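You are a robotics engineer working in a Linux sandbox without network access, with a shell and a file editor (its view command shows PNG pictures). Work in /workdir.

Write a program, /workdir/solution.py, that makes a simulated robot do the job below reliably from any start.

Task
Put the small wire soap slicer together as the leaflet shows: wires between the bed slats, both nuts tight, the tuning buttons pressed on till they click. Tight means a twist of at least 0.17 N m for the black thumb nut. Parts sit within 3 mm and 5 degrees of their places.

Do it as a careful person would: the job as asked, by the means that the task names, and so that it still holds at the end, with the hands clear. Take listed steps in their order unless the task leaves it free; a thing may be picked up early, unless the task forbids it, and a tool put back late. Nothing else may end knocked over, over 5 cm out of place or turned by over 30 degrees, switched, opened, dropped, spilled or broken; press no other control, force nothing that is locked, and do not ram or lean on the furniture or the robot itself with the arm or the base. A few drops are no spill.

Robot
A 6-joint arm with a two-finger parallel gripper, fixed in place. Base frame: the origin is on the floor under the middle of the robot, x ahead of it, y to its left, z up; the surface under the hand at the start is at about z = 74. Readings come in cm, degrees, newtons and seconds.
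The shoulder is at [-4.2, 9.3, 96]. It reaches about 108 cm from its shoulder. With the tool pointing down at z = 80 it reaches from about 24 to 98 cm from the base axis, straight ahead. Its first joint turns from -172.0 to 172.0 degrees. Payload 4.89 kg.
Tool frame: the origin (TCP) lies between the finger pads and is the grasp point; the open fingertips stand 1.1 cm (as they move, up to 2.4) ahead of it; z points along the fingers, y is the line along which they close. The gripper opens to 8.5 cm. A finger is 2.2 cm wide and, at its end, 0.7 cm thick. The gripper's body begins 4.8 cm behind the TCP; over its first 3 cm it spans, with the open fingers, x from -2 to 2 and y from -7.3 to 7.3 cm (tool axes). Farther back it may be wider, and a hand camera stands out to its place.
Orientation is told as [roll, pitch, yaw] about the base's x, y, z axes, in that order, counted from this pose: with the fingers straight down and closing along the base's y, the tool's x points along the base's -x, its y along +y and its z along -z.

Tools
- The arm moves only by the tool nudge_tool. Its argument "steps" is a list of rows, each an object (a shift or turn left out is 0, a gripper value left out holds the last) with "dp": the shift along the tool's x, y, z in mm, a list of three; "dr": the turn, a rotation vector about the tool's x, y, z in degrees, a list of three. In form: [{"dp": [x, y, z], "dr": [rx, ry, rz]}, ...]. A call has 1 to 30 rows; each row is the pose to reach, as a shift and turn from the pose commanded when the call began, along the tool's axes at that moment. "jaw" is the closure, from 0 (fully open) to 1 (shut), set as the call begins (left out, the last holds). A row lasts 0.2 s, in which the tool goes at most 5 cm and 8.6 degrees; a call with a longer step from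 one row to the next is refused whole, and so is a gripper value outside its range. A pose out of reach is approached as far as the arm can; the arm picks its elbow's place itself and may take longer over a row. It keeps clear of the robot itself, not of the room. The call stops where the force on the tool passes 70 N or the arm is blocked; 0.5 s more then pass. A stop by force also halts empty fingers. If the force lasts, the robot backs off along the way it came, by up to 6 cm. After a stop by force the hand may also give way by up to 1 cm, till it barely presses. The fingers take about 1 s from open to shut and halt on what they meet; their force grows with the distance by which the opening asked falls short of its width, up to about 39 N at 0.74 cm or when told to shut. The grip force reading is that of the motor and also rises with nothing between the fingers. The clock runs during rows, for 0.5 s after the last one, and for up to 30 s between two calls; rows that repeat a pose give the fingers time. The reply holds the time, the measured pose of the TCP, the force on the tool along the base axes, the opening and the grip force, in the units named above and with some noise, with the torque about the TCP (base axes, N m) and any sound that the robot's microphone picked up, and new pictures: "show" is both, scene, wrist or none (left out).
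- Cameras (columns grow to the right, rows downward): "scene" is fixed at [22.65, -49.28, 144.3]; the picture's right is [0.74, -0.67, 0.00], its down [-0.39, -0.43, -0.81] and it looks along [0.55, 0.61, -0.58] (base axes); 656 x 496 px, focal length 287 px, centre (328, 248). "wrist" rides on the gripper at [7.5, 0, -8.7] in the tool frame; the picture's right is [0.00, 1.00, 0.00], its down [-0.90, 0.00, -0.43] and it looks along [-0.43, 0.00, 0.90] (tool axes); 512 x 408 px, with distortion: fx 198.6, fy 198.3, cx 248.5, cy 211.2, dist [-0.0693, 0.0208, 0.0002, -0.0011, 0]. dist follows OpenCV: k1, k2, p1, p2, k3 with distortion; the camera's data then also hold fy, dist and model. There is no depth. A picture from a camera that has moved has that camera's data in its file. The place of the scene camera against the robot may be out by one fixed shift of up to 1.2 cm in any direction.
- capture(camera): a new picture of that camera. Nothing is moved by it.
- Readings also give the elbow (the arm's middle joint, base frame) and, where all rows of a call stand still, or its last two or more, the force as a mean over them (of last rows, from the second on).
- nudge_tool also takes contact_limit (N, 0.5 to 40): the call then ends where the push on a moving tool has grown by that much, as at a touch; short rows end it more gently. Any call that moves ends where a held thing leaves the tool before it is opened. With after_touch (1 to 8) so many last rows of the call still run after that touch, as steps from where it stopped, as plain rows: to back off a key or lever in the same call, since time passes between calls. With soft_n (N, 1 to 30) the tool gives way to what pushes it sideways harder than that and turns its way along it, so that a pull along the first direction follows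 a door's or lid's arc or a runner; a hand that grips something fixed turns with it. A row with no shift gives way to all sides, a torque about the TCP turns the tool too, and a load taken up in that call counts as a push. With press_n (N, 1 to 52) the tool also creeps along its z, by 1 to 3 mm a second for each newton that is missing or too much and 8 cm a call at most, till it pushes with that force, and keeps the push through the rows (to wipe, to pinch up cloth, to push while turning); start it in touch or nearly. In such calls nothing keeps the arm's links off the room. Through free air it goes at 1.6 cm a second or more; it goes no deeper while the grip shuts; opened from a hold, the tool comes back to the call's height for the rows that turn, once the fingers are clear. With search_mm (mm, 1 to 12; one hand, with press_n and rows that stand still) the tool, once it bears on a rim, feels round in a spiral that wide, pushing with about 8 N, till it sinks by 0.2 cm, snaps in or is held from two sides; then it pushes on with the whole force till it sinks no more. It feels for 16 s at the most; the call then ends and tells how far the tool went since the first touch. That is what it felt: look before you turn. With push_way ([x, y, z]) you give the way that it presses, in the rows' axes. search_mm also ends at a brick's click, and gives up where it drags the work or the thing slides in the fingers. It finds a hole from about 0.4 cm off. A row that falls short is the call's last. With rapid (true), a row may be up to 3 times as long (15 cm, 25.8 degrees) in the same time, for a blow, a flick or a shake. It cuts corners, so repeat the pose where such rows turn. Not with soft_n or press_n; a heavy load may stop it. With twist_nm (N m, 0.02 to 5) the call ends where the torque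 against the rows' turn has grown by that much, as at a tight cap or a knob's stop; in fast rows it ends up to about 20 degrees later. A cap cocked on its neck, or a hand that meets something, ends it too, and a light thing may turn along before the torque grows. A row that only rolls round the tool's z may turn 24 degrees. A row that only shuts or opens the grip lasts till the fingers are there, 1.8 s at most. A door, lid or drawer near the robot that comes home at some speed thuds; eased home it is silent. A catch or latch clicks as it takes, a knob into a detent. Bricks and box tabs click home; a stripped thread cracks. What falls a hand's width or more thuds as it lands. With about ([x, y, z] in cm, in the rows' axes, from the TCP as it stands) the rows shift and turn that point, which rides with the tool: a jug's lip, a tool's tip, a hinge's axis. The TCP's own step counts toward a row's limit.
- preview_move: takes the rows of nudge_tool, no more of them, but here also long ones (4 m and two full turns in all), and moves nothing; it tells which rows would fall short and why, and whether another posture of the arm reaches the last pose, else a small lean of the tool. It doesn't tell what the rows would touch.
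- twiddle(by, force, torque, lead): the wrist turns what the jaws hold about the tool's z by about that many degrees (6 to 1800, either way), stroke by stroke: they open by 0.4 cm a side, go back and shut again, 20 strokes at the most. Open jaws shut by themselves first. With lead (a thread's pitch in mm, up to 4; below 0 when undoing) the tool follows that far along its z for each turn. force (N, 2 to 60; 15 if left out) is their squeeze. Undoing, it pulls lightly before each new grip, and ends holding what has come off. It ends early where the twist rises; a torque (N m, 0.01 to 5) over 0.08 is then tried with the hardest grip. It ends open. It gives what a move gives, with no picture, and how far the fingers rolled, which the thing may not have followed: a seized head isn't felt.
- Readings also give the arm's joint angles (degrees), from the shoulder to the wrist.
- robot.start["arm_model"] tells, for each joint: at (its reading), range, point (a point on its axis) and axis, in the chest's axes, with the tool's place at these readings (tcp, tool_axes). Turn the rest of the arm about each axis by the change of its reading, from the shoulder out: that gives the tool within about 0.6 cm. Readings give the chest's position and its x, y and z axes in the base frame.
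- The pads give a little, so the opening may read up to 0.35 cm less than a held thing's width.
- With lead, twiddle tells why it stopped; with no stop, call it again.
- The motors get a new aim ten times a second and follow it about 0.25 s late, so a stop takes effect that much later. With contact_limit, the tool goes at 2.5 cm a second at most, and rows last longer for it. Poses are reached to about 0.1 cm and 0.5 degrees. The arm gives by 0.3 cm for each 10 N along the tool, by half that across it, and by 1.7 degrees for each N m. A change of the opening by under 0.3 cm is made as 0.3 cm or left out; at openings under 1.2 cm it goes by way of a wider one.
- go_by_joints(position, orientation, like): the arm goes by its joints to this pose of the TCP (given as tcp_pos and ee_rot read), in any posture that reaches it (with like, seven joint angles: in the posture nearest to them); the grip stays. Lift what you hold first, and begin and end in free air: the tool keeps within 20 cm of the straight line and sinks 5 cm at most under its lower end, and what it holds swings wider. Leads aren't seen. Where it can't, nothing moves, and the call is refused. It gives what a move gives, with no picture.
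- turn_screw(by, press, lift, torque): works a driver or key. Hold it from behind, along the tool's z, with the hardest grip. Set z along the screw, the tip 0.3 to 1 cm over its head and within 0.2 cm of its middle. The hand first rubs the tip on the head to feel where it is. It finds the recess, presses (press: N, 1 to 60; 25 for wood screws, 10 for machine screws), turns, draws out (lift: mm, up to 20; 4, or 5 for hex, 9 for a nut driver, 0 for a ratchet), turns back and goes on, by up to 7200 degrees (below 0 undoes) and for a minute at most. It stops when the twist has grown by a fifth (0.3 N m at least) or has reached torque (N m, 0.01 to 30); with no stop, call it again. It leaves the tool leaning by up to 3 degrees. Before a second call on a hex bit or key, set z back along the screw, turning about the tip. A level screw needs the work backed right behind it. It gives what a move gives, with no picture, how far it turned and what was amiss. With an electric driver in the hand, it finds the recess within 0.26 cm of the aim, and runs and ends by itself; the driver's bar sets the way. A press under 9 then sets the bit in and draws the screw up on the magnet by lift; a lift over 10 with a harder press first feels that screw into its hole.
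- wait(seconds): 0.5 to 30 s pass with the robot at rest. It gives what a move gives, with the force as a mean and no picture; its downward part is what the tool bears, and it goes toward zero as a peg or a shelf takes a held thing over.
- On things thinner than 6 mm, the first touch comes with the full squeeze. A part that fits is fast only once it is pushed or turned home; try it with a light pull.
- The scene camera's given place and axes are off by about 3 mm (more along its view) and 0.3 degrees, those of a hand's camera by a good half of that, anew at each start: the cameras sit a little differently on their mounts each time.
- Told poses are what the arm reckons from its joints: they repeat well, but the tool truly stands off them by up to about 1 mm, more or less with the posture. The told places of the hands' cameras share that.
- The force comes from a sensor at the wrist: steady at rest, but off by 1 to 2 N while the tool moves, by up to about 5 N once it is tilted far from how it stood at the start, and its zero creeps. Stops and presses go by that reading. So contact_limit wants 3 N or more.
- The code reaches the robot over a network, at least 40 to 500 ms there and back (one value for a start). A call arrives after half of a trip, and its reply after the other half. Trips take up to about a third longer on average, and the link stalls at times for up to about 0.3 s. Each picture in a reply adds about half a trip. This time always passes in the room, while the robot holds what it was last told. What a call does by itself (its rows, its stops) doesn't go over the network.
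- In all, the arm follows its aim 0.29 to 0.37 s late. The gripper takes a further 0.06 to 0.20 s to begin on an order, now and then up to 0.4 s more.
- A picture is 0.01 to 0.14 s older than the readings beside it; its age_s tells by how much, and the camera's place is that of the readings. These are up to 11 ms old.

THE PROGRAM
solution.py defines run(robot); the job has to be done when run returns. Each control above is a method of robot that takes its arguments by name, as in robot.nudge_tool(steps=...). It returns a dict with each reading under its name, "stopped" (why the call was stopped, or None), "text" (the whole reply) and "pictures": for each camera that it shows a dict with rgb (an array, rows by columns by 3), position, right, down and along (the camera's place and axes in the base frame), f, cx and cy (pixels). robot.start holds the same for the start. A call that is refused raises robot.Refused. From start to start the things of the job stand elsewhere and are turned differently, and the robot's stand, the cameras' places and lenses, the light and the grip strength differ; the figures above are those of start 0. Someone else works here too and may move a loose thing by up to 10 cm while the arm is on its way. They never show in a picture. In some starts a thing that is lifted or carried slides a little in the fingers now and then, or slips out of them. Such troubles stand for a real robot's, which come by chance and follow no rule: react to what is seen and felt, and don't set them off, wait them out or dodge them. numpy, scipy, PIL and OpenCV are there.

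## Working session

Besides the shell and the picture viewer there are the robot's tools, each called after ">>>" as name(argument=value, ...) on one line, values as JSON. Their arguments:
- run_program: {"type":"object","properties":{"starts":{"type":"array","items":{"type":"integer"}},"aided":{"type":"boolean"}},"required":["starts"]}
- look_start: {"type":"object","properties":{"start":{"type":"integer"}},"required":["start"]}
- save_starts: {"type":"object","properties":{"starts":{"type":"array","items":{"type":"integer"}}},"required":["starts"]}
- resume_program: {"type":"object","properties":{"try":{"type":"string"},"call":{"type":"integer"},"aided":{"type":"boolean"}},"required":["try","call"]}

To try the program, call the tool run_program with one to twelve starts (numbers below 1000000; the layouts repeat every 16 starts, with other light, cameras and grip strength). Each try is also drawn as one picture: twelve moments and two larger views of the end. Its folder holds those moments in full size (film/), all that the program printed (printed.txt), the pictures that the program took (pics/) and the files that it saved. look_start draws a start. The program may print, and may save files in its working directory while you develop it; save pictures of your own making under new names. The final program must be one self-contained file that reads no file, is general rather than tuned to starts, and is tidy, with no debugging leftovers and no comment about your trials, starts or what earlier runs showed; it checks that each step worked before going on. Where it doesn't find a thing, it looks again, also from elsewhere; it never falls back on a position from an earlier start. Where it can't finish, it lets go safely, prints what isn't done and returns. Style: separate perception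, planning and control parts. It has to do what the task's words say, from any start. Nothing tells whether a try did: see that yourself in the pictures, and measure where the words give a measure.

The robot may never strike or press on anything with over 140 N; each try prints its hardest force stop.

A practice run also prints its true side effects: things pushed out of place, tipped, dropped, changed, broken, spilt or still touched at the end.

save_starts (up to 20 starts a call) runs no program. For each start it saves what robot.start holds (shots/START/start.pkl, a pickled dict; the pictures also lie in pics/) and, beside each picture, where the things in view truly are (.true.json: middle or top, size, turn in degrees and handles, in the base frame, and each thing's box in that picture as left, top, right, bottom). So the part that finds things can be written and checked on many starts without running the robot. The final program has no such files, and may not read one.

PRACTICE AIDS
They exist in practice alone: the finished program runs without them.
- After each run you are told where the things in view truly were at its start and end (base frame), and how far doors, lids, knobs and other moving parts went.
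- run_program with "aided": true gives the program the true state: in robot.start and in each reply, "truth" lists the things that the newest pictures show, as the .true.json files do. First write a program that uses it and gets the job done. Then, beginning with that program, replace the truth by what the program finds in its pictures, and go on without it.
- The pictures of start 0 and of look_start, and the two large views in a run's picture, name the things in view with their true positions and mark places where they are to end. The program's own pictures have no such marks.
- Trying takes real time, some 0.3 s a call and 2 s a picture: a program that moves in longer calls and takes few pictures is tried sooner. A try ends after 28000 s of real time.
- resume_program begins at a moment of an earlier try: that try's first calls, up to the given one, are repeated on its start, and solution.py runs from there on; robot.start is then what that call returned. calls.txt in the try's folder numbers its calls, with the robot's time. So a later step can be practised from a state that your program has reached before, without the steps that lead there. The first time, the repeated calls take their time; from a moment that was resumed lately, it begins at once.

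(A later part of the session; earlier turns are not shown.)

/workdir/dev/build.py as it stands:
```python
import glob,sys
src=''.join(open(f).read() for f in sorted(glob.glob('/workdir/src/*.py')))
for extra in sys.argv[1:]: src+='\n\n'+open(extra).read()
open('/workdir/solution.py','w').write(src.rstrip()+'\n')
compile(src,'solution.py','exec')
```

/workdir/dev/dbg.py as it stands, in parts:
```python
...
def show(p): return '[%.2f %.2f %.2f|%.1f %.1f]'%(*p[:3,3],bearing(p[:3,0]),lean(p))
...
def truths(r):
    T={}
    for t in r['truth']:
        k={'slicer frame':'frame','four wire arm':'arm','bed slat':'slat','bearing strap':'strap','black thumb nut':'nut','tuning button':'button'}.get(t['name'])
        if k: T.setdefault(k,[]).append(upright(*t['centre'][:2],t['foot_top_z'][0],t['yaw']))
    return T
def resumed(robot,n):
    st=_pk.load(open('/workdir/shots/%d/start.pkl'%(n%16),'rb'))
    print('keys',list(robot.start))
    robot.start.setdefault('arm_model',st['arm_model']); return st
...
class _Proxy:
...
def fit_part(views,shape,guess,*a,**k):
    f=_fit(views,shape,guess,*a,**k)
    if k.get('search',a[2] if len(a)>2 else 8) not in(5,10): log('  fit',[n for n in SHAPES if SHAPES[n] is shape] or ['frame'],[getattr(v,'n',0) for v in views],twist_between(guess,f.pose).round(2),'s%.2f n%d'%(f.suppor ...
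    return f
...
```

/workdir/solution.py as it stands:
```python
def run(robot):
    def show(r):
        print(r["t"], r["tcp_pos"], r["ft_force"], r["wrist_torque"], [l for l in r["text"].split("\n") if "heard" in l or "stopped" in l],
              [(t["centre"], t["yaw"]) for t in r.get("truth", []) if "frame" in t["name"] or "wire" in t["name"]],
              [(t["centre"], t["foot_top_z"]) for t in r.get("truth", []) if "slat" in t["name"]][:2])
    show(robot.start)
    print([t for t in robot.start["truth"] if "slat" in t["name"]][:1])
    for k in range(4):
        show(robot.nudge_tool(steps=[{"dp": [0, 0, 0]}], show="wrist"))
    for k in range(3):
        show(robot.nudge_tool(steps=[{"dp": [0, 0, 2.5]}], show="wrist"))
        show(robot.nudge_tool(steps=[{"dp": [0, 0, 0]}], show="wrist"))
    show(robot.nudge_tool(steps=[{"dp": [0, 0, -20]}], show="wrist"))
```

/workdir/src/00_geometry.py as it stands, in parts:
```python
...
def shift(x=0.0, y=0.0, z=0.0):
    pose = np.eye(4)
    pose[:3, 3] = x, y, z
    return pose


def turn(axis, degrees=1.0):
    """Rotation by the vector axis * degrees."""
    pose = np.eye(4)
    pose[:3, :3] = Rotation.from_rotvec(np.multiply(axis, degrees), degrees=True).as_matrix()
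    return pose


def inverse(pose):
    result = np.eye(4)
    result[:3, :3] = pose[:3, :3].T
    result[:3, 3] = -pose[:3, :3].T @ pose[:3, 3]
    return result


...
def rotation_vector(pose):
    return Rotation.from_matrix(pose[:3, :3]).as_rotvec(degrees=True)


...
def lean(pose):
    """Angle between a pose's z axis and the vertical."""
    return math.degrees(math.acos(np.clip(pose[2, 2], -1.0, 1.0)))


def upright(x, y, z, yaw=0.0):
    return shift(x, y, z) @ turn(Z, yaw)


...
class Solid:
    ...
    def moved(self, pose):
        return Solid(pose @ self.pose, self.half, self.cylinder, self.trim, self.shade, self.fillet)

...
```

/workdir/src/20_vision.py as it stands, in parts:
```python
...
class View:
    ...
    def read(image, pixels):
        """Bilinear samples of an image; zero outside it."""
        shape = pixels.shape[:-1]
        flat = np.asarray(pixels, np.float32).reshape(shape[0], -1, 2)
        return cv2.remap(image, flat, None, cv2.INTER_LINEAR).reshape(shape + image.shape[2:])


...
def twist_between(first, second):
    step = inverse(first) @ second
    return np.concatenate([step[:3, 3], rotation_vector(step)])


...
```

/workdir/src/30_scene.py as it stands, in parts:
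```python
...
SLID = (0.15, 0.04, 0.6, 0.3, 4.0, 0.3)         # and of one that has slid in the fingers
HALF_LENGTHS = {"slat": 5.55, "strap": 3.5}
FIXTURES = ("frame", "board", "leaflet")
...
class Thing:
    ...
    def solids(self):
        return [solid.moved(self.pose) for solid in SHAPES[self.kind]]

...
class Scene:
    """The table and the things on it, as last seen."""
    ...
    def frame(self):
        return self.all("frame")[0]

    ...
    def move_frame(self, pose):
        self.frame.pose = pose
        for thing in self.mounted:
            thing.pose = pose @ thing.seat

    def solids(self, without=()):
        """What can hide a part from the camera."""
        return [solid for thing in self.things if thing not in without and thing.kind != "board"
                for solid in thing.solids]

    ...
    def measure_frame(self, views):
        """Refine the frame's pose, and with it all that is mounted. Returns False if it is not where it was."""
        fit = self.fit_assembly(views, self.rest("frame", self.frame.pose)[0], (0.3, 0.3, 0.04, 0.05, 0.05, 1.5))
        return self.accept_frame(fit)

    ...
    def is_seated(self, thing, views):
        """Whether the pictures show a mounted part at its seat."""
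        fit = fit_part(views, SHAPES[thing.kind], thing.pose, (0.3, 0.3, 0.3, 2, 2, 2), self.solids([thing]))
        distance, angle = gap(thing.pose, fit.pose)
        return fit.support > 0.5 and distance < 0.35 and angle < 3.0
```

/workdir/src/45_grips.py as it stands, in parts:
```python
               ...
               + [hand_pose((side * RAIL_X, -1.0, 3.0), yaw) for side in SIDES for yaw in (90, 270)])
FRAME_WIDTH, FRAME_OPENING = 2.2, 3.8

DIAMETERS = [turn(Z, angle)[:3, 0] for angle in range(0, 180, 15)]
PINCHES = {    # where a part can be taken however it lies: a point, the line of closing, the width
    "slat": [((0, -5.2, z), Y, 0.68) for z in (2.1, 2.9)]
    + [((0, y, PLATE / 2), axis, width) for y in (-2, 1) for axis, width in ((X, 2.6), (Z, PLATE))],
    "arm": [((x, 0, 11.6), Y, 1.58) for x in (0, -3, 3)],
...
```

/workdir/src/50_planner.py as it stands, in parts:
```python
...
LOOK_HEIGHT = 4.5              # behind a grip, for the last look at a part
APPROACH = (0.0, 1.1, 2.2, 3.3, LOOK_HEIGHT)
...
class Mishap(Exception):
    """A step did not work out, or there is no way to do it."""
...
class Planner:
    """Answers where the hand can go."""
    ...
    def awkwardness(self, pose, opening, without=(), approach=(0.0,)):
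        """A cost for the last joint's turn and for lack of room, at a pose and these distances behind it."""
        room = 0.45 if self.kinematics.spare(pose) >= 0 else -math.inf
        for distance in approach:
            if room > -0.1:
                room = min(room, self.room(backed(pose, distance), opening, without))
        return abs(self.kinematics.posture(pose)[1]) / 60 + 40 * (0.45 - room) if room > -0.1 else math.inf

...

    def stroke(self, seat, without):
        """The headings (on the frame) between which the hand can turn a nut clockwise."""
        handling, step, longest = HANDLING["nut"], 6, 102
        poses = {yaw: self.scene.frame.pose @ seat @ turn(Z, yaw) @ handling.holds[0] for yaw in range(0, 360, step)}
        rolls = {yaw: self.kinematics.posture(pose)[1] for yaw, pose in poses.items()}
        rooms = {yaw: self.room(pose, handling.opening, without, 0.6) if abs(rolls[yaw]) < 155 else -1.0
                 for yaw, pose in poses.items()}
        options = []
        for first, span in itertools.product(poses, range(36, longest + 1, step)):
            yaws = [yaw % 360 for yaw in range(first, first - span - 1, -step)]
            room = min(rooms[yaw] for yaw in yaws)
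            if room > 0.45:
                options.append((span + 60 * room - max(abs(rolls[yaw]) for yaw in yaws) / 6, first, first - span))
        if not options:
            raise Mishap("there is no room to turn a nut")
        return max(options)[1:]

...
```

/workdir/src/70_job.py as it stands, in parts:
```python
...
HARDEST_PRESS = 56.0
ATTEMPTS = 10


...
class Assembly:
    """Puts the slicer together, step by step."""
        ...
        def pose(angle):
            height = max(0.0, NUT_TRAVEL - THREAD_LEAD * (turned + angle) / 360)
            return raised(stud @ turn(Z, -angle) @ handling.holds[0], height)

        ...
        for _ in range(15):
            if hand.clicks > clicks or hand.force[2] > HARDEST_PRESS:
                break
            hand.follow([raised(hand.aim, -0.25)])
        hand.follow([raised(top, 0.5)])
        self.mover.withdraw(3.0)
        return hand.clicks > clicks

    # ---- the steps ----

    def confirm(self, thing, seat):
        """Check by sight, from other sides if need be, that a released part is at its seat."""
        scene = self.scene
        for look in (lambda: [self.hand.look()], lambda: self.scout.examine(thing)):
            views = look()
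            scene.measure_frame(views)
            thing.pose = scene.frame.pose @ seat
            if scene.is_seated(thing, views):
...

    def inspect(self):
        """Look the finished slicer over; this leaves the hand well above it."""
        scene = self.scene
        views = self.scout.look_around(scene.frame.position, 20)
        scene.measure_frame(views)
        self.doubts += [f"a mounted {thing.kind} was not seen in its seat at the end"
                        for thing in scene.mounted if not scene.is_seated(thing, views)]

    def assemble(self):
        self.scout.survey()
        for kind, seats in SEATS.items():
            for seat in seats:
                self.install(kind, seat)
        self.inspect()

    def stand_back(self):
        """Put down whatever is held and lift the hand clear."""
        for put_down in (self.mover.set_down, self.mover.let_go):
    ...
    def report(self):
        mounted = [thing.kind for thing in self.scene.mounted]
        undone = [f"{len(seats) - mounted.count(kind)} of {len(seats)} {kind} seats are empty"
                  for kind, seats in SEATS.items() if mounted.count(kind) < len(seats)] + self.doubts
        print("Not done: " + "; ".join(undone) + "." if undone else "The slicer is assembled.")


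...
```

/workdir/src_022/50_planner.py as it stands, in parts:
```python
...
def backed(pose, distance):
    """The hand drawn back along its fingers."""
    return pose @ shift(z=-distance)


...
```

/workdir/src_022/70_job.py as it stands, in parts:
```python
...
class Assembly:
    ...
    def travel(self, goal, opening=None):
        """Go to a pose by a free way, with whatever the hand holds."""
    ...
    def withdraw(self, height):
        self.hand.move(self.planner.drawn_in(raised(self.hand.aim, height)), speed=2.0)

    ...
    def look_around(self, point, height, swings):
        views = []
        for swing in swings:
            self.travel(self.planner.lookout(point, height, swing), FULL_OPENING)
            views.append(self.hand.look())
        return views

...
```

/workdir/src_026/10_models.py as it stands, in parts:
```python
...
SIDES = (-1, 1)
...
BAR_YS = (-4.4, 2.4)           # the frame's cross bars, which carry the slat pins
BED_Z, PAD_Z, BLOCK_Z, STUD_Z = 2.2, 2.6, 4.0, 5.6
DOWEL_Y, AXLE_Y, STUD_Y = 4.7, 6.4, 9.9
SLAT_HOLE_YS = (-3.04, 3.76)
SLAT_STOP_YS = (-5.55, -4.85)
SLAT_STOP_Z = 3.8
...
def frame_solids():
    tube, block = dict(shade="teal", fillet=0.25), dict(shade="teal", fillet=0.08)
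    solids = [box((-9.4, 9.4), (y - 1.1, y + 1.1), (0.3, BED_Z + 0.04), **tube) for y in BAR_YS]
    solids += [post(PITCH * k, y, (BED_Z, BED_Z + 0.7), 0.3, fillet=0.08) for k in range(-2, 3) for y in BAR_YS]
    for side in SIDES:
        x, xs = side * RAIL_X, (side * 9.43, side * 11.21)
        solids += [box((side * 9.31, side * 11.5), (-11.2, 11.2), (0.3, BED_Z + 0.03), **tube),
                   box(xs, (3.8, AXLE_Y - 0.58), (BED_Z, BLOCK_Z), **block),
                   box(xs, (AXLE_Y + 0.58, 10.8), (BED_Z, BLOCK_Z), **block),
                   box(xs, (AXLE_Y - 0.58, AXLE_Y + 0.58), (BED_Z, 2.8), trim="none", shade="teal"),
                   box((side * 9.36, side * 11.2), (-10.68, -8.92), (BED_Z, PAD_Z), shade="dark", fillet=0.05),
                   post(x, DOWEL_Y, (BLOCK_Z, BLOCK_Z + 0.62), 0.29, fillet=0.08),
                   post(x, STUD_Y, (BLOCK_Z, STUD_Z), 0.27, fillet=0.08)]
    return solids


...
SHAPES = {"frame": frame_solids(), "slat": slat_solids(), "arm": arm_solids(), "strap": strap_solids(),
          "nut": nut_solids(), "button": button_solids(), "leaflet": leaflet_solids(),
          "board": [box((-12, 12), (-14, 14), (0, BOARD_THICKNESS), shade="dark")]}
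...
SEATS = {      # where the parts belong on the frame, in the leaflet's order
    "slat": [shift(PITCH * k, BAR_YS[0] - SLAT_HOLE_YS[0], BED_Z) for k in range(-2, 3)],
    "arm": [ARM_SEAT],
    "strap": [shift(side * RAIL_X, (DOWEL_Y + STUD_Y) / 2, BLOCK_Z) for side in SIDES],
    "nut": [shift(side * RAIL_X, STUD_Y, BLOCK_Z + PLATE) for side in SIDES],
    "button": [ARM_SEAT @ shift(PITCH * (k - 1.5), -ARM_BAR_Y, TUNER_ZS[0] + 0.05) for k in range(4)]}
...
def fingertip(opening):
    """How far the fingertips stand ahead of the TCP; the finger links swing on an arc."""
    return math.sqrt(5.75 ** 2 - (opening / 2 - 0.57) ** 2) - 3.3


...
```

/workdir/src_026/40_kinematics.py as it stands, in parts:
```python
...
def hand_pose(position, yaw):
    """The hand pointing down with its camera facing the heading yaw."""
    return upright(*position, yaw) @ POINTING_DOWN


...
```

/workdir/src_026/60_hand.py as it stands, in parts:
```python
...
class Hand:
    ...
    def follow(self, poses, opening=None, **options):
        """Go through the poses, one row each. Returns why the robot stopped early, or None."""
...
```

```bash
cd /workdir && cp -r src src_029 && python - <<'EOF'
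p='src/30_scene.py'; s=open(p).read()
s=s.replace('''HALF_LENGTHS =''','''PERCHED = (0.2, 0.5, 0.15, 2.0, 4.0, 2.0)       # of a slat that lies on top of its pins
HALF_LENGTHS =''')
s=s.replace('''        return fit.support > 0.5 and distance < 0.35 and angle < 3.0
''','''        return fit.support > 0.5 and distance < 0.35 and angle < 3.0

    def perch(self, slat, views):
        """The pose of a mounted slat that has got on top of its pins; None if the pictures don't show it there."""
        fit = fit_part(views, SHAPES["slat"], slat.pose @ shift(z=PIN_HEIGHT), PERCHED, self.solids([slat]))
        return fit.pose if fit.support > 0.5 and (fit.pose - slat.pose)[2, 3] > 0.25 else None
''')
open(p,'w').write(s)
p='src/10_models.py'; s=open(p).read()
s=s.replace('''DOWEL_Y, AXLE_Y''','''PIN_HEIGHT = 0.7
DOWEL_Y, AXLE_Y''',1).replace("(BED_Z, BED_Z + 0.7), 0.3, fillet=0.08) for k in range(-2, 3) for y in BAR_YS]","(BED_Z, BED_Z + PIN_HEIGHT), 0.3, fillet=0.08)\n               for k in range(-2, 3) for y in BAR_YS]")
open(p,'w').write(s)
p='src/45_grips.py'; s=open(p).read()
s=s.replace('''FRAME_WIDTH, FRAME_OPENING = 2.2, 3.8
''','''FRAME_WIDTH, FRAME_OPENING = 2.2, 3.8
STRADDLE_OPENING, STRADDLE_PLAY = 1.6, 0.4      # of the fingers round a slat's stop, and the room left on each side
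STRADDLES = [shift(0, np.mean(SLAT_STOP_YS), SLAT_STOP_Z - 0.55) @ turn(X, roll) @ turn(Y, pitch)
             @ hand_pose((0, 0, fingertip(STRADDLE_OPENING)), yaw)
             for roll in range(10, 31, 5) for pitch in range(-24, 25, 8) for yaw in (0, 180)]
''')
open(p,'w').write(s)
p='src/50_planner.py'; s=open(p).read()
s=s.replace('''    def stroke(self, seat, without):''','''    def straddle(self, slat, perch):
        """How the fingertips reach round the top of a perched slat's stop, leaning clear of the mounted arm."""
        places = [perch] + [slat.pose @ shift(0, side * STRADDLE_PLAY, PIN_HEIGHT) for side in SIDES]

        def cost(hold):
            return (180 - lean(hold)) / 5 + sum(self.awkwardness(place @ hold, STRADDLE_OPENING, [slat], APPROACH)
                                                for place in places)

        hold = min(STRADDLES, key=cost)
        if cost(hold) == math.inf:
            raise Mishap("there is no room to reach a slat under the arm")
        return hold

    def stroke(self, seat, without):''')
open(p,'w').write(s)
p='src/70_job.py'; s=open(p).read()
s=s.replace('''    # ---- the steps ----
''','''    def ease_onto_pins(self, slat, perch):
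        """Slide a slat that lies on top of its pins across them, by its stop, so that it drops back on."""
        hand, hold = self.hand, self.planner.straddle(slat, perch)
        offset = (inverse(slat.pose) @ perch)[:3, 3]
        end = -math.copysign(STRADDLE_PLAY + 0.2, offset[1])
        poses = [slat.pose @ shift(0, y, offset[2]) @ hold
                 for y in np.linspace(offset[1], end, math.ceil(abs(end - offset[1]) / 0.05))]
        self.mover.travel(backed(poses[0], LOOK_HEIGHT), STRADDLE_OPENING)
        if not hand.follow([backed(poses[0], distance) for distance in np.linspace(4.0, 0, 11)], contact_limit=4):
            hand.follow(poses, contact_limit=4)
            hand.follow([slat.pose @ shift(z=offset[2]) @ hold])
        self.mover.withdraw(LOOK_HEIGHT)

    # ---- the steps ----
''')
old=s[s.index("    def inspect(self):"):s.index("    def assemble(self):")]
s=s.replace(old,'''    def inspect(self):
        """Look the finished slicer over, and put right any slat that a jolt has lifted off its pins."""
        scene = self.scene
        for repairs_left in range(REPAIRS, -1, -1):
            views = self.scout.look_around(scene.frame.position, 20)
            scene.measure_frame(views)
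            unseated = [thing for thing in scene.mounted if not scene.is_seated(thing, views)]
            perches = [(thing, scene.perch(thing, views)) for thing in unseated if thing.kind == "slat"]
            perches = [(slat, perch) for slat, perch in perches if perch is not None]
            if not perches or not repairs_left:
                break
            print("Trying again: a slat lies on top of its pins.")
            with contextlib.suppress(Mishap):
                self.ease_onto_pins(*perches[0])
        self.doubts += [f"a mounted {thing.kind} was not seen in its seat at the end" for thing in unseated]

''')
s=s.replace("ATTEMPTS = 10\n","ATTEMPTS, REPAIRS = 10, 6\n")
open(p,'w').write(s)
EOF
cat > dev/fin.py <<'EOF'
def run(robot):
    r=_Proxy(robot); T=truths(robot.start); fr=T['frame'][0]
    n=[n for n,xy in {89:(39.7,51.1),93:(41.2,57.5)}.items() if math.dist(xy,fr[:2,3])<1.5][0]
    resumed(robot,n); a=Assembly(r); sc=a.scene
    sc.level=fr[2,3]; sc.things=[Thing('frame',fr)]+[Thing(k,fr@s,s) for k in SEATS for s in SEATS[k]]
    sc.things.append(Thing('leaflet',upright(*{89:(67.6,73.2,sc.level,-47),93:(62.4,75.5,sc.level,-43)}[n])))
    V=a.scout.look_around(fr[:3,3],20,(-110,0,110))
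    shape=SHAPES["frame"]+[so.moved(t.seat) for t in sc.mounted for so in SHAPES[t.kind]]
    f=fit_part(V,shape,fr,(2,2,1,.05,.05,5),reaches=(6,4,2.5,1.5,1.5),calibrate=True)
    a.hand.mount,sc.level=V[0].mount,f.pose[2,3]; sc.move_frame(f.pose); print(show(f.pose),f.support)
    _p=Scene.perch
    def perch(s,t,v):
        p=_p(s,t,v); print('perch',None if p is None else twist_between(t.pose,p).round(2)); return p
    Scene.perch=perch
    _s=Planner.straddle
    def straddle(s,t,p):
        h=_s(s,t,p); print('hold',rotation_vector(h@POINTING_DOWN).round(),180-lean(h)); return h
    Planner.straddle=straddle
    a.inspect(); a.stand_back(); a.report()
EOF
python dev/build.py dev/dbg.py dev/fin.py; tail -3 runs/029_start93/calls.txt
```

```text
392 1035.0 s nudge_tool
393 1036.0 s nudge_tool
394 1040.3 s nudge_tool
```

>>> resume_program(try="029_start89", call=449, aided=true)

```text
start 89: the program ran to its end; ended at 1179 s after 26 calls; force stops 0; side effects: none; picture: runs/033_start89/film.png
truly, at the start (base frame, cm): slicer frame middle [39.8, 51.1, 76.8], turned -162.0 degrees; four wire arm middle [18.6, 79.6, 81.0], turned -39.0 degrees; bed slat middle [61.0, 44.7, 76.7], turned -45.0 degrees; bed slat middle [64.4, 41.4, 76.7], turned -45.0 degrees; bed slat middle [67.7, 38.0, 76.7], turned -45.0 degrees; bed slat middle [71.0, 34.7, 76.7], turned -45.0 degrees; bed slat middle [74.3, 31.4, 76.7], turned -45.0 degrees; bearing strap middle [80.8, 24.2, 74.4], turned 83.0 degrees; bearing strap middle [53.7, 21.6, 75.1], turned 117.0 degrees; tuning button middle [3.4, 71.3, 75.5], turned 11.0 degrees; tuning button middle [7.5, 70.2, 75.5], turned -39.0 degrees; tuning button middle [11.8, 66.7, 75.5], turned -39.0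 degrees; tuning button middle [16.0, 63.3, 75.5], turned -39.0 degrees; black thumb nut middle [51.3, 33.7, 75.5], turned -45.0 degrees; black thumb nut middle [63.3, 21.7, 75.5], turned -45.0 degrees; slicer parts board middle [63.0, 33.3, 74.4], turned -45.0 degrees
truly, at the end (base frame, cm): slicer frame middle [39.7, 51.2, 76.8], turned -162.0 degrees; four wire arm middle [39.2, 52.8, 82.8], turned -162.0 degrees; bed slat middle [44.7, 54.3, 78.1], turned -161.0 degrees; bed slat middle [42.0, 53.4, 78.1], turned -162.0 degrees; bed slat middle [39.3, 52.5, 78.1], turned -162.0 degrees; bed slat middle [36.6, 51.6, 78.1], turned -162.0 degrees; bed slat middle [33.9, 50.8, 78.1], turned -162.0 degrees; bearing strap middle [32.2, 41.1, 78.4], turned -162.0 degrees; bearing strap middle [51.8, 47.6, 78.4], turned -162.0 degrees; tuning button middle [32.6, 59.2, 79.7], turned -28.0 degrees; tuning button middle [35.3, 60.1, 79.7], turned -65.0 degrees; tuning button middle [38.1, 61.0, 79.7], turned -66.0 degrees; tuning button middle [40.8, 61.9, 79.7], turned -80.0 degrees; black thumb nut middle [52.7, 45.1, 79.6], turned -85.0 degrees; black thumb nut middle [32.9, 38.6, 79.6], turned 57.0 degrees; slicer parts board middle [63.0, 33.3, 74.4], turned -45.0 degrees
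keys ['stopped', 'text', 't', 'tcp_pos', 'ee_rot', 'ft_force', 'mean force', 'wrist_torque', 'width', 'grasp_force', 'joint angles', 'elbow', "joints allow a turn about the tool's z of", 'chest position', 'chest axes', 'truth', 'pictures', 'arm_model']
[39.65 51.24 74.04|-161.8 0.1] 0.815590259104124
perch [-0.02 -0.39  0.76  0.41  3.86 -0.3 ]
Trying again: a slat lies on top of its pins.
hold [ -12.   31. -175.] 21.479663204474434
The slicer is assembled.
```

```bash
cd /workdir; ls; ls dev src; wc -l src/*; cat dev/fin.py
```

```text
dev
pics
runs
shots
solution.py
src
src_022
src_026
src_029
start0
dev:
base.py
build.py
c1.py
cases.py
dbg.py
dims.py
drop.py
dumps.py
e1.py
e10.py
e2.py
e3.py
e4.py
e5.py
e6.py
e7.py
e8.py
e9.py
fin.py
final_029.py
layouts.py
lib.py
lint.py
meas.py
mont.py
pics.py
sum.py
t1.py
t2.py
t3.py
t4.py
t5.py
t6.py
t7.py
t8.py
t9.py
tcomp.py
tdetect.py
twall.py
v.py

src:
00_geometry.py
10_models.py
20_vision.py
25_detect.py
30_scene.py
40_kinematics.py
45_grips.py
50_planner.py
60_hand.py
65_mover.py
70_job.py
   181 src/00_geometry.py
   173 src/10_models.py
   333 src/20_vision.py
   243 src/25_detect.py
   308 src/30_scene.py
    88 src/40_kinematics.py
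   106 src/45_grips.py
   310 src/50_planner.py
    86 src/60_hand.py
   194 src/65_mover.py
   323 src/70_job.py
  2345 total
def run(robot):
    r=_Proxy(robot); T=truths(robot.start); fr=T['frame'][0]
    n=[n for n,xy in {89:(39.7,51.1),93:(41.2,57.5)}.items() if math.dist(xy,fr[:2,3])<1.5][0]
    resumed(robot,n); a=Assembly(r); sc=a.scene
    sc.level=fr[2,3]; sc.things=[Thing('frame',fr)]+[Thing(k,fr@s,s) for k in SEATS for s in SEATS[k]]
    sc.things.append(Thing('leaflet',upright(*{89:(67.6,73.2,sc.level,-47),93:(62.4,75.5,sc.level,-43)}[n])))
    V=a.scout.look_around(fr[:3,3],20,(-110,0,110))
    shape=SHAPES["frame"]+[so.moved(t.seat) for t in sc.mounted for so in SHAPES[t.kind]]
    f=fit_part(V,shape,fr,(2,2,1,.05,.05,5),reaches=(6,4,2.5,1.5,1.5),calibrate=True)
    a.hand.mount,sc.level=V[0].mount,f.pose[2,3]; sc.move_frame(f.pose); print(show(f.pose),f.support)
    _p=Scene.perch
    def perch(s,t,v):
        p=_p(s,t,v); print('perch',None if p is None else twist_between(t.pose,p).round(2)); return p
    Scene.perch=perch
    _s=Planner.straddle
    def straddle(s,t,p):
        h=_s(s,t,p); print('hold',rotation_vector(h@POINTING_DOWN).round(),180-lean(h)); return h
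    Planner.straddle=straddle
    a.inspect(); a.stand_back(); a.report()
```

```bash
cd /workdir; cat src/70_job*
```

```text
# ======================================================================================
# Control: the job
# ======================================================================================

THREAD_LEAD = 0.1
NUT_TRAVEL = 0.58                  # from where a nut first bears on its stud to where it is tight
TIGHT, TIGHT_AIM = 0.21, 0.26      # N m, with a margin over what the task asks
HARDEST_PRESS = 56.0
ATTEMPTS, REPAIRS = 10, 6


def stroke_angles(span):
    return np.linspace(0, span, math.ceil(span / 12) + 1)[1:]


class Assembly:
    """Puts the slicer together, step by step."""

    def __init__(self, robot):
        self.hand, self.scene = Hand(robot), Scene()
        self.planner = Planner(self.hand.kinematics, self.scene)
        self.mover = Mover(self.hand, self.scene, self.planner)
        self.scout = Scout(self.mover)
        self.free_force, self.doubts = np.zeros(3), []

    # ---- picking up ----

    def pick(self, thing, transfer):
        """Take an upright part by the hold that suits its seat."""
        hand, scene, planner, mover = self.hand, self.scene, self.planner, self.mover
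        for _ in range(3):
            grip = planner.grip(thing, transfer.spin, transfer.hold)
            hover = planner.drawn_in(backed(grip.pose, LOOK_HEIGHT))
            views, planned = [], thing.position
            if scene.stance(thing)[1] is LOOSE:
                side = -np.sign(hover[:3, 1] @ planner.outward(hover)) or 1
                mover.travel(planner.drawn_in(raised(hover @ shift(y=6 * side), 3)), grip.opening)
                views.append(hand.look())
            mover.travel(hover, grip.opening)
            views.append(hand.look())
            if not scene.refresh(thing, views):
                mover.lose(thing, "is not where it was")
            if np.linalg.norm(thing.position - planned) < 0.8:
                break
        thing.pose = thing.pose @ turn(Z, transfer.spin)
        mover.take(thing, planner.grip(thing, 0, transfer.hold))
        mover.in_hand = squared(mover.in_hand, transfer.hold, HANDLING[thing.kind].pivot)

    def stand_up(self, thing):
        """Move a fallen or hemmed-in part to a free spot, turning it toward upright."""
        grip = self.planner.rescue(thing)
        if grip is None:
            if thing.hemmed_in:
                self.scene.forget(thing)
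            thing.hemmed_in = True
            raise Mishap(f"there is no free grip on the {thing.kind}")
        self.mover.travel(backed(grip.pose, LOOK_HEIGHT), grip.opening)
        self.mover.take(thing, grip)
        self.mover.set_down()

    def draw_frame_nearer(self):
        """Slide the frame toward the robot till all its seats are within reach."""
        hand, scene, planner, mover = self.hand, self.scene, self.planner, self.mover
        target = planner.nearer_frame_pose()
        hold = planner.frame_hold(target)
        mover.travel(planner.drawn_in(raised(scene.frame.pose @ hold, LOOK_HEIGHT)), FRAME_OPENING)
        if scene.measure_frame([hand.look()]) and mover.close_on(
                Grip(scene.frame.pose @ hold, FRAME_WIDTH, FRAME_OPENING)):
            hand.move(raised(hand.aim, 0.25), raised(target @ hold, 0.25), target @ hold, speed=0.7)
            hand.rest(3, opening=FRAME_OPENING)
            scene.move_frame(scene.rest("frame", hand.pose @ inverse(hold))[0])
            mover.withdraw(8.0)
            if scene.measure_frame([hand.look()]):
                return
        self.scout.find_frame_again()

    # ---- placing ----

    def line_up(self, seat):
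        """Hold the part right over its seat, going by a picture of both. Returns the hand's pose at the seat."""
        hand, scene, mover, thing = self.hand, self.scene, self.mover, self.mover.held
        for _ in range(4):
            planned = scene.frame.pose @ seat @ inverse(mover.in_hand)
            mover.travel(raised(planned, HANDLING[thing.kind].hover))
            view, self.free_force = hand.look(), hand.force
            mover.check_hold()
            in_hand = scene.measure_held(thing, mover.in_hand, view)
            if in_hand is None:
                raise Mishap(f"the {thing.kind} has turned in the fingers")
            mover.in_hand, thing.pose = in_hand, view.tool @ in_hand
            if not scene.measure_frame([view]):
                self.scout.find_frame_again()
                continue
            goal = scene.frame.pose @ seat @ inverse(in_hand)
            if gap(planned, goal)[0] < 0.5 and gap(planned, goal)[1] < 2.5:
                return goal
        raise Mishap(f"the {thing.kind} could not be lined up with its seat")

    def lower_onto(self, seat):
        """Bring the held part down over its seat till it bears."""
        hand, mover, kind = self.hand, self.mover, self.mover.held.kind
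        hand.jump(raised(self.line_up(seat), HANDLING[kind].hover - 0.3))
        miss = (self.scene.frame.pose @ seat - hand.pose @ mover.in_hand)[:3, 3]
        hand.touch_down(shift(*miss) @ hand.aim, HANDLING[kind].hover - 0.7, 8 if kind == "arm" else 5)

    def height_over(self, seat):
        self.mover.check_hold()
        return (inverse(self.scene.frame.pose @ seat) @ self.mover.held.pose)[2, 3]

    def place(self, seat, took=lambda: True):
        """Set the held part into its seat, feeling for the way in where it bears too early."""
        hand, kind = self.hand, self.mover.held.kind

        def entered():
            return self.height_over(seat) < HANDLING[kind].tolerance and took()

        for attempt in range(4):
            self.lower_onto(seat)
            if entered():
                return
            if attempt > 0 or kind in ROUND:
                hand.rest(2, press_n=8, search_mm=3)
                if entered():
                    return
            hand.jump(raised(hand.pose, 0.8))
        raise Mishap(f"the {kind} does not go into its seat")

    # ---- fastening ----

    def start_thread(self, span):
        """Give the held nut its first turn. Returns whether it then withstands a light pull."""
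        hand, in_hand = self.hand, self.mover.in_hand
        stroke = [hand.pose @ in_hand @ turn(Z, -angle) @ inverse(in_hand) for angle in (0, *stroke_angles(span))]
        hand.follow([raised(pose, -0.05) for pose in stroke[1:]])
        pressed = hand.aim
        for lift in (0.3, 0.55):
            hand.follow([raised(pressed, lift)] * 3)
            self.mover.check_hold()
            if self.free_force[2] - hand.force[2] > 1.8:
                hand.follow([pressed])
                return True
        hand.follow([raised(pose, 0.5) for pose in stroke[::-1]] + [raised(stroke[0], 0.1)])
        return False

    def screw_down(self, seat, span):
        """Run a started nut down its stud, stroke by stroke, and tighten it."""
        hand, mover, handling = self.hand, self.mover, HANDLING["nut"]
        nut, stud, turned, twist = mover.held, self.scene.frame.pose @ seat, span, 0.0

        def pose(angle):
            height = max(0.0, NUT_TRAVEL - THREAD_LEAD * (turned + angle) / 360)
            return raised(stud @ turn(Z, -angle) @ handling.holds[0], height)

        while twist < TIGHT:
            if turned > 1.6 * 360 * NUT_TRAVEL / THREAD_LEAD:
                self.doubts.append("a nut did not draw tight")
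                return
            hand.follow([hand.aim] * 2 + hand.kinematics.path(hand.aim, pose(0)), opening=handling.opening)
            if twist > 0.08:
                twist = self.tighten(pose, span)
            else:
                rows = [pose(0)] * 2 + [pose(angle) for angle in stroke_angles(span)]
                twist = 0.1 if hand.follow(rows, opening=0.0, twist_nm=0.1) else 0.0
            if abs(hand.opening - handling.width) > 0.3:
                mover.release()
                mover.lose(nut, "came off its stud")
            turned += span

    def tighten(self, pose, span):
        """Turn a nut on in small steps. Returns the greatest twist that two readings in a row showed."""
        hand, twists = self.hand, [0.0]
        hand.rest(3, opening=0.0)
        for angle in np.arange(2.5, span, 2.5):
            hand.follow([pose(angle)])
            twists.append(hand.reading["wrist_torque"][2])
            if min(twists[-2:]) > TIGHT_AIM or (angle > 25 and max(twists) < 0.06):
                break
        return max(map(min, zip(twists, twists[1:])))

    def press_button(self, seat, clicks):
        """Press a button with the shut fingertips till there are more clicks than so many."""
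        hand = self.hand
        top = self.scene.frame.pose @ seat @ hand_pose((0, 0, KNOB_HEIGHT + fingertip(0)), 0)
        hand.rest(3, opening=0.0)
        hand.jump(raised(top, 1.3))
        hand.touch_down(top, 1.1, 4)
        for _ in range(15):
            if hand.clicks > clicks or hand.force[2] > HARDEST_PRESS:
                break
            hand.follow([raised(hand.aim, -0.25)])
        hand.follow([raised(top, 0.5)])
        self.mover.withdraw(3.0)
        return hand.clicks > clicks

    def ease_onto_pins(self, slat, perch):
        """Slide a slat that lies on top of its pins across them, by its stop, so that it drops back on."""
        hand, hold = self.hand, self.planner.straddle(slat, perch)
        offset = (inverse(slat.pose) @ perch)[:3, 3]
        end = -math.copysign(STRADDLE_PLAY + 0.2, offset[1])
        poses = [slat.pose @ shift(0, y, offset[2]) @ hold
                 for y in np.linspace(offset[1], end, math.ceil(abs(end - offset[1]) / 0.05))]
        self.mover.travel(backed(poses[0], LOOK_HEIGHT), STRADDLE_OPENING)
        if not hand.follow([backed(poses[0], distance) for distance in np.linspace(4.0, 0, 11)], contact_limit=4):
            hand.follow(poses, contact_limit=4)
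            hand.follow([slat.pose @ shift(z=offset[2]) @ hold])
        self.mover.withdraw(LOOK_HEIGHT)

    # ---- the steps ----

    def confirm(self, thing, seat):
        """Check by sight, from other sides if need be, that a released part is at its seat."""
        scene = self.scene
        for look in (lambda: [self.hand.look()], lambda: self.scout.examine(thing)):
            views = look()
            scene.measure_frame(views)
            thing.pose = scene.frame.pose @ seat
            if scene.is_seated(thing, views):
                return
        self.mover.lose(thing, "is not in its seat")

    def mount(self, thing, seat):
        """Take a part, put it in its seat, fasten it and check it. Returns False if it had to be stood up first."""
        scene, planner, mover, kind = self.scene, self.planner, self.mover, thing.kind
        first, last = planner.stroke(seat, [thing]) if kind == "nut" else (0, 0)
        transfer = planner.transfer(thing, seat @ turn(Z, first), any_spin=kind != "nut")
        if transfer is None:
            self.stand_up(thing)
            return False
        self.pick(thing, transfer)
        seat, clicks = transfer.seat, self.hand.clicks
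        if kind == "nut":
            self.place(seat, lambda: self.start_thread(first - last))
            self.screw_down(seat, first - last)
        else:
            self.place(seat)
        mover.release()
        thing.pose = scene.frame.pose @ seat
        if kind == "button" and not self.press_button(seat, clicks):
            self.confirm(thing, seat)
            mover.travel(raised(thing.pose @ transfer.hold, 3.5))
            if not self.press_button(seat, clicks):
                self.doubts.append("a tuning button did not click")
        if kind in ROUND:
            scene.measure_frame([self.hand.look()])
        else:
            self.confirm(thing, seat)
        thing.seat, thing.pose = seat, scene.frame.pose @ seat
        return True

    def choose(self, kind, seat):
        """The part for a seat: one that had gone astray, else the nearest; hemmed-in ones wait."""
        scene = self.scene
        found = self.scout.search(kind) if kind in scene.missing() else None
        if not scene.loose(kind) and not self.scout.search(kind):
            raise Impasse(f"no {kind} was found")
        return found or min(scene.loose(kind),
                            key=lambda thing: (thing.hemmed_in, gap(thing.pose, scene.frame.pose @ seat)[0]))

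    def install(self, kind, seat):
        """Fill one seat, recovering from whatever goes wrong on the way."""
        scene, planner = self.scene, self.planner
        for _ in range(ATTEMPTS):
            try:
                if self.mover.held:
                    self.mover.set_down()
                if planner.least_reach(scene.frame.pose) < (0.0 if scene.mounted else EASY_REACH):
                    self.draw_frame_nearer()
                elif self.mount(self.choose(kind, seat), seat):
                    return
            except Impasse:
                raise
            except Mishap as mishap:
                print(f"Trying again: {mishap}.")
        raise Mishap(f"the {kind} could not be put in place")

    def inspect(self):
        """Look the finished slicer over, and put right any slat that a jolt has lifted off its pins."""
        scene = self.scene
        for repairs_left in range(REPAIRS, -1, -1):
            views = self.scout.look_around(scene.frame.position, 20)
            scene.measure_frame(views)
            unseated = [thing for thing in scene.mounted if not scene.is_seated(thing, views)]
            perches = [(thing, scene.perch(thing, views)) for thing in unseated if thing.kind == "slat"]
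            perches = [(slat, perch) for slat, perch in perches if perch is not None]
            if not perches or not repairs_left:
                break
            print("Trying again: a slat lies on top of its pins.")
            with contextlib.suppress(Mishap):
                self.ease_onto_pins(*perches[0])
        self.doubts += [f"a mounted {thing.kind} was not seen in its seat at the end" for thing in unseated]

    def assemble(self):
        self.scout.survey()
        for kind, seats in SEATS.items():
            for seat in seats:
                self.install(kind, seat)
        self.inspect()

    def stand_back(self):
        """Put down whatever is held and lift the hand clear."""
        for put_down in (self.mover.set_down, self.mover.let_go):
            if self.mover.held:
                with contextlib.suppress(Mishap):
                    put_down()
        with contextlib.suppress(Mishap):
            self.mover.withdraw(max(0.0, self.scene.level + SEARCH_HEIGHT - self.hand.aim[2, 3]))

    def report(self):
        mounted = [thing.kind for thing in self.scene.mounted]
        undone = [f"{len(seats) - mounted.count(kind)} of {len(seats)} {kind} seats are empty"
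                  for kind, seats in SEATS.items() if mounted.count(kind) < len(seats)] + self.doubts
        print("Not done: " + "; ".join(undone) + "." if undone else "The slicer is assembled.")


def run(robot):
    assembly = Assembly(robot)
    try:
        assembly.assemble()
    except Mishap as mishap:
        print(f"Giving up: {mishap}.")
    finally:
        assembly.stand_back()
        assembly.report()
```

>>> resume_program(try="029_start93", call=393, aided=true)

```text
start 93: the program ran to its end; ended at 1163 s after 38 calls; force stops 0; side effects: none; picture: runs/034_start93/film.png
truly, at the start (base frame, cm): slicer frame middle [41.3, 57.6, 76.8], turned -38.0 degrees; four wire arm middle [17.5, 81.7, 81.0], turned -41.0 degrees; bed slat middle [60.7, 42.7, 76.7], turned -49.0 degrees; bed slat middle [63.8, 39.1, 76.7], turned -49.0 degrees; bed slat middle [66.9, 35.6, 76.7], turned -49.0 degrees; bed slat middle [70.0, 32.0, 76.7], turned -49.0 degrees; bed slat middle [73.1, 28.5, 76.7], turned -49.0 degrees; bearing strap middle [37.4, 36.9, 74.4], turned -169.0 degrees; bearing strap middle [55.8, 17.5, 75.2], turned -135.0 degrees; tuning button middle [6.9, 73.5, 75.5], turned -40.0 degrees; tuning button middle [11.1, 71.1, 75.5], turned -41.0 degrees; tuning button middle [15.2, 67.5, 75.5], turned -41.0 degrees; tuning button middle [20.5, 63.2, 75.5], turned -155.0 degrees; black thumb nut middle [50.3, 32.4, 75.5], turned -49.0 degrees; black thumb nut middle [62.6, 18.4, 75.5], turned 169.0 degrees; slicer parts board middle [61.9, 31.2, 74.4], turned -49.0 degrees
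truly, at the end (base frame, cm): slicer frame middle [41.2, 57.5, 76.8], turned -38.0 degrees; four wire arm middle [40.1, 56.1, 82.8], turned -38.0 degrees; bed slat middle [35.9, 60.0, 78.1], turned -38.0 degrees; bed slat middle [38.1, 58.2, 78.1], turned -38.0 degrees; bed slat middle [40.3, 56.4, 78.1], turned -38.0 degrees; bed slat middle [42.6, 54.7, 78.1], turned -38.0 degrees; bed slat middle [44.8, 53.0, 78.1], turned -38.0 degrees; bearing strap middle [37.4, 69.6, 78.4], turned 142.0 degrees; bearing strap middle [53.9, 56.9, 78.4], turned -38.0 degrees; tuning button middle [38.6, 47.1, 79.7], turned -121.0 degrees; tuning button middle [36.3, 48.9, 79.7], turned -123.0 degrees; tuning button middle [34.1, 50.6, 79.7], turned -124.0 degrees; tuning button middle [31.8, 52.3, 79.7], turned -118.0 degrees; black thumb nut middle [39.0, 71.7, 79.6], turned 46.0 degrees; black thumb nut middle [55.5, 59.0, 79.6], turned -134.0 degrees; soap slicer leaflet middle [62.4, 75.5, 87.3], turned -43.0 degrees
keys ['stopped', 'text', 't', 'tcp_pos', 'ee_rot', 'ft_force', 'mean force', 'wrist_torque', 'width', 'grasp_force', 'joint angles', 'elbow', "joints allow a turn about the tool's z of", 'chest position', 'chest axes', 'truth', 'pictures', 'arm_model']
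[41.05 57.48 73.85|-37.8 0.1] 0.8262850745998748
perch [-0.02 -0.36  0.73  0.5   0.05  0.12]
Trying again: a slat lies on top of its pins.
hold [20.  8.  1.] 21.479663204474434
perch [-0.05 -0.33  0.72  0.36  0.04 -0.04]
Trying again: a slat lies on top of its pins.
hold [20.  8.  1.] 21.479663204474434
The slicer is assembled.
```

```bash
cd /workdir; python dev/build.py; python dev/lint.py; wc solution.py; grep -n -i "truth\|debug\|start0\|trial\|print(" solution.py; cp solution.py dev/final_035.py; rm -rf src_035; cp -r src src_035; python -c "import solution"
```

```text
lines 2345 long []
unused ['run']
['                print(f"Trying again: {mishap}.")', '            print("Trying again: a slat lies on top of its pins.")', '        print("Not done: " + "; ".join(undone) + "." if undone else "The slicer is assembled.")', '        print(f"Giving up: {mishap}.")']
  2345  13471 114744 solution.py
2295:                print(f"Trying again: {mishap}.")
2309:            print("Trying again: a slat lies on top of its pins.")
2334:        print("Not done: " + "; ".join(undone) + "." if undone else "The slicer is assembled.")
2342:        print(f"Giving up: {mishap}.")
```

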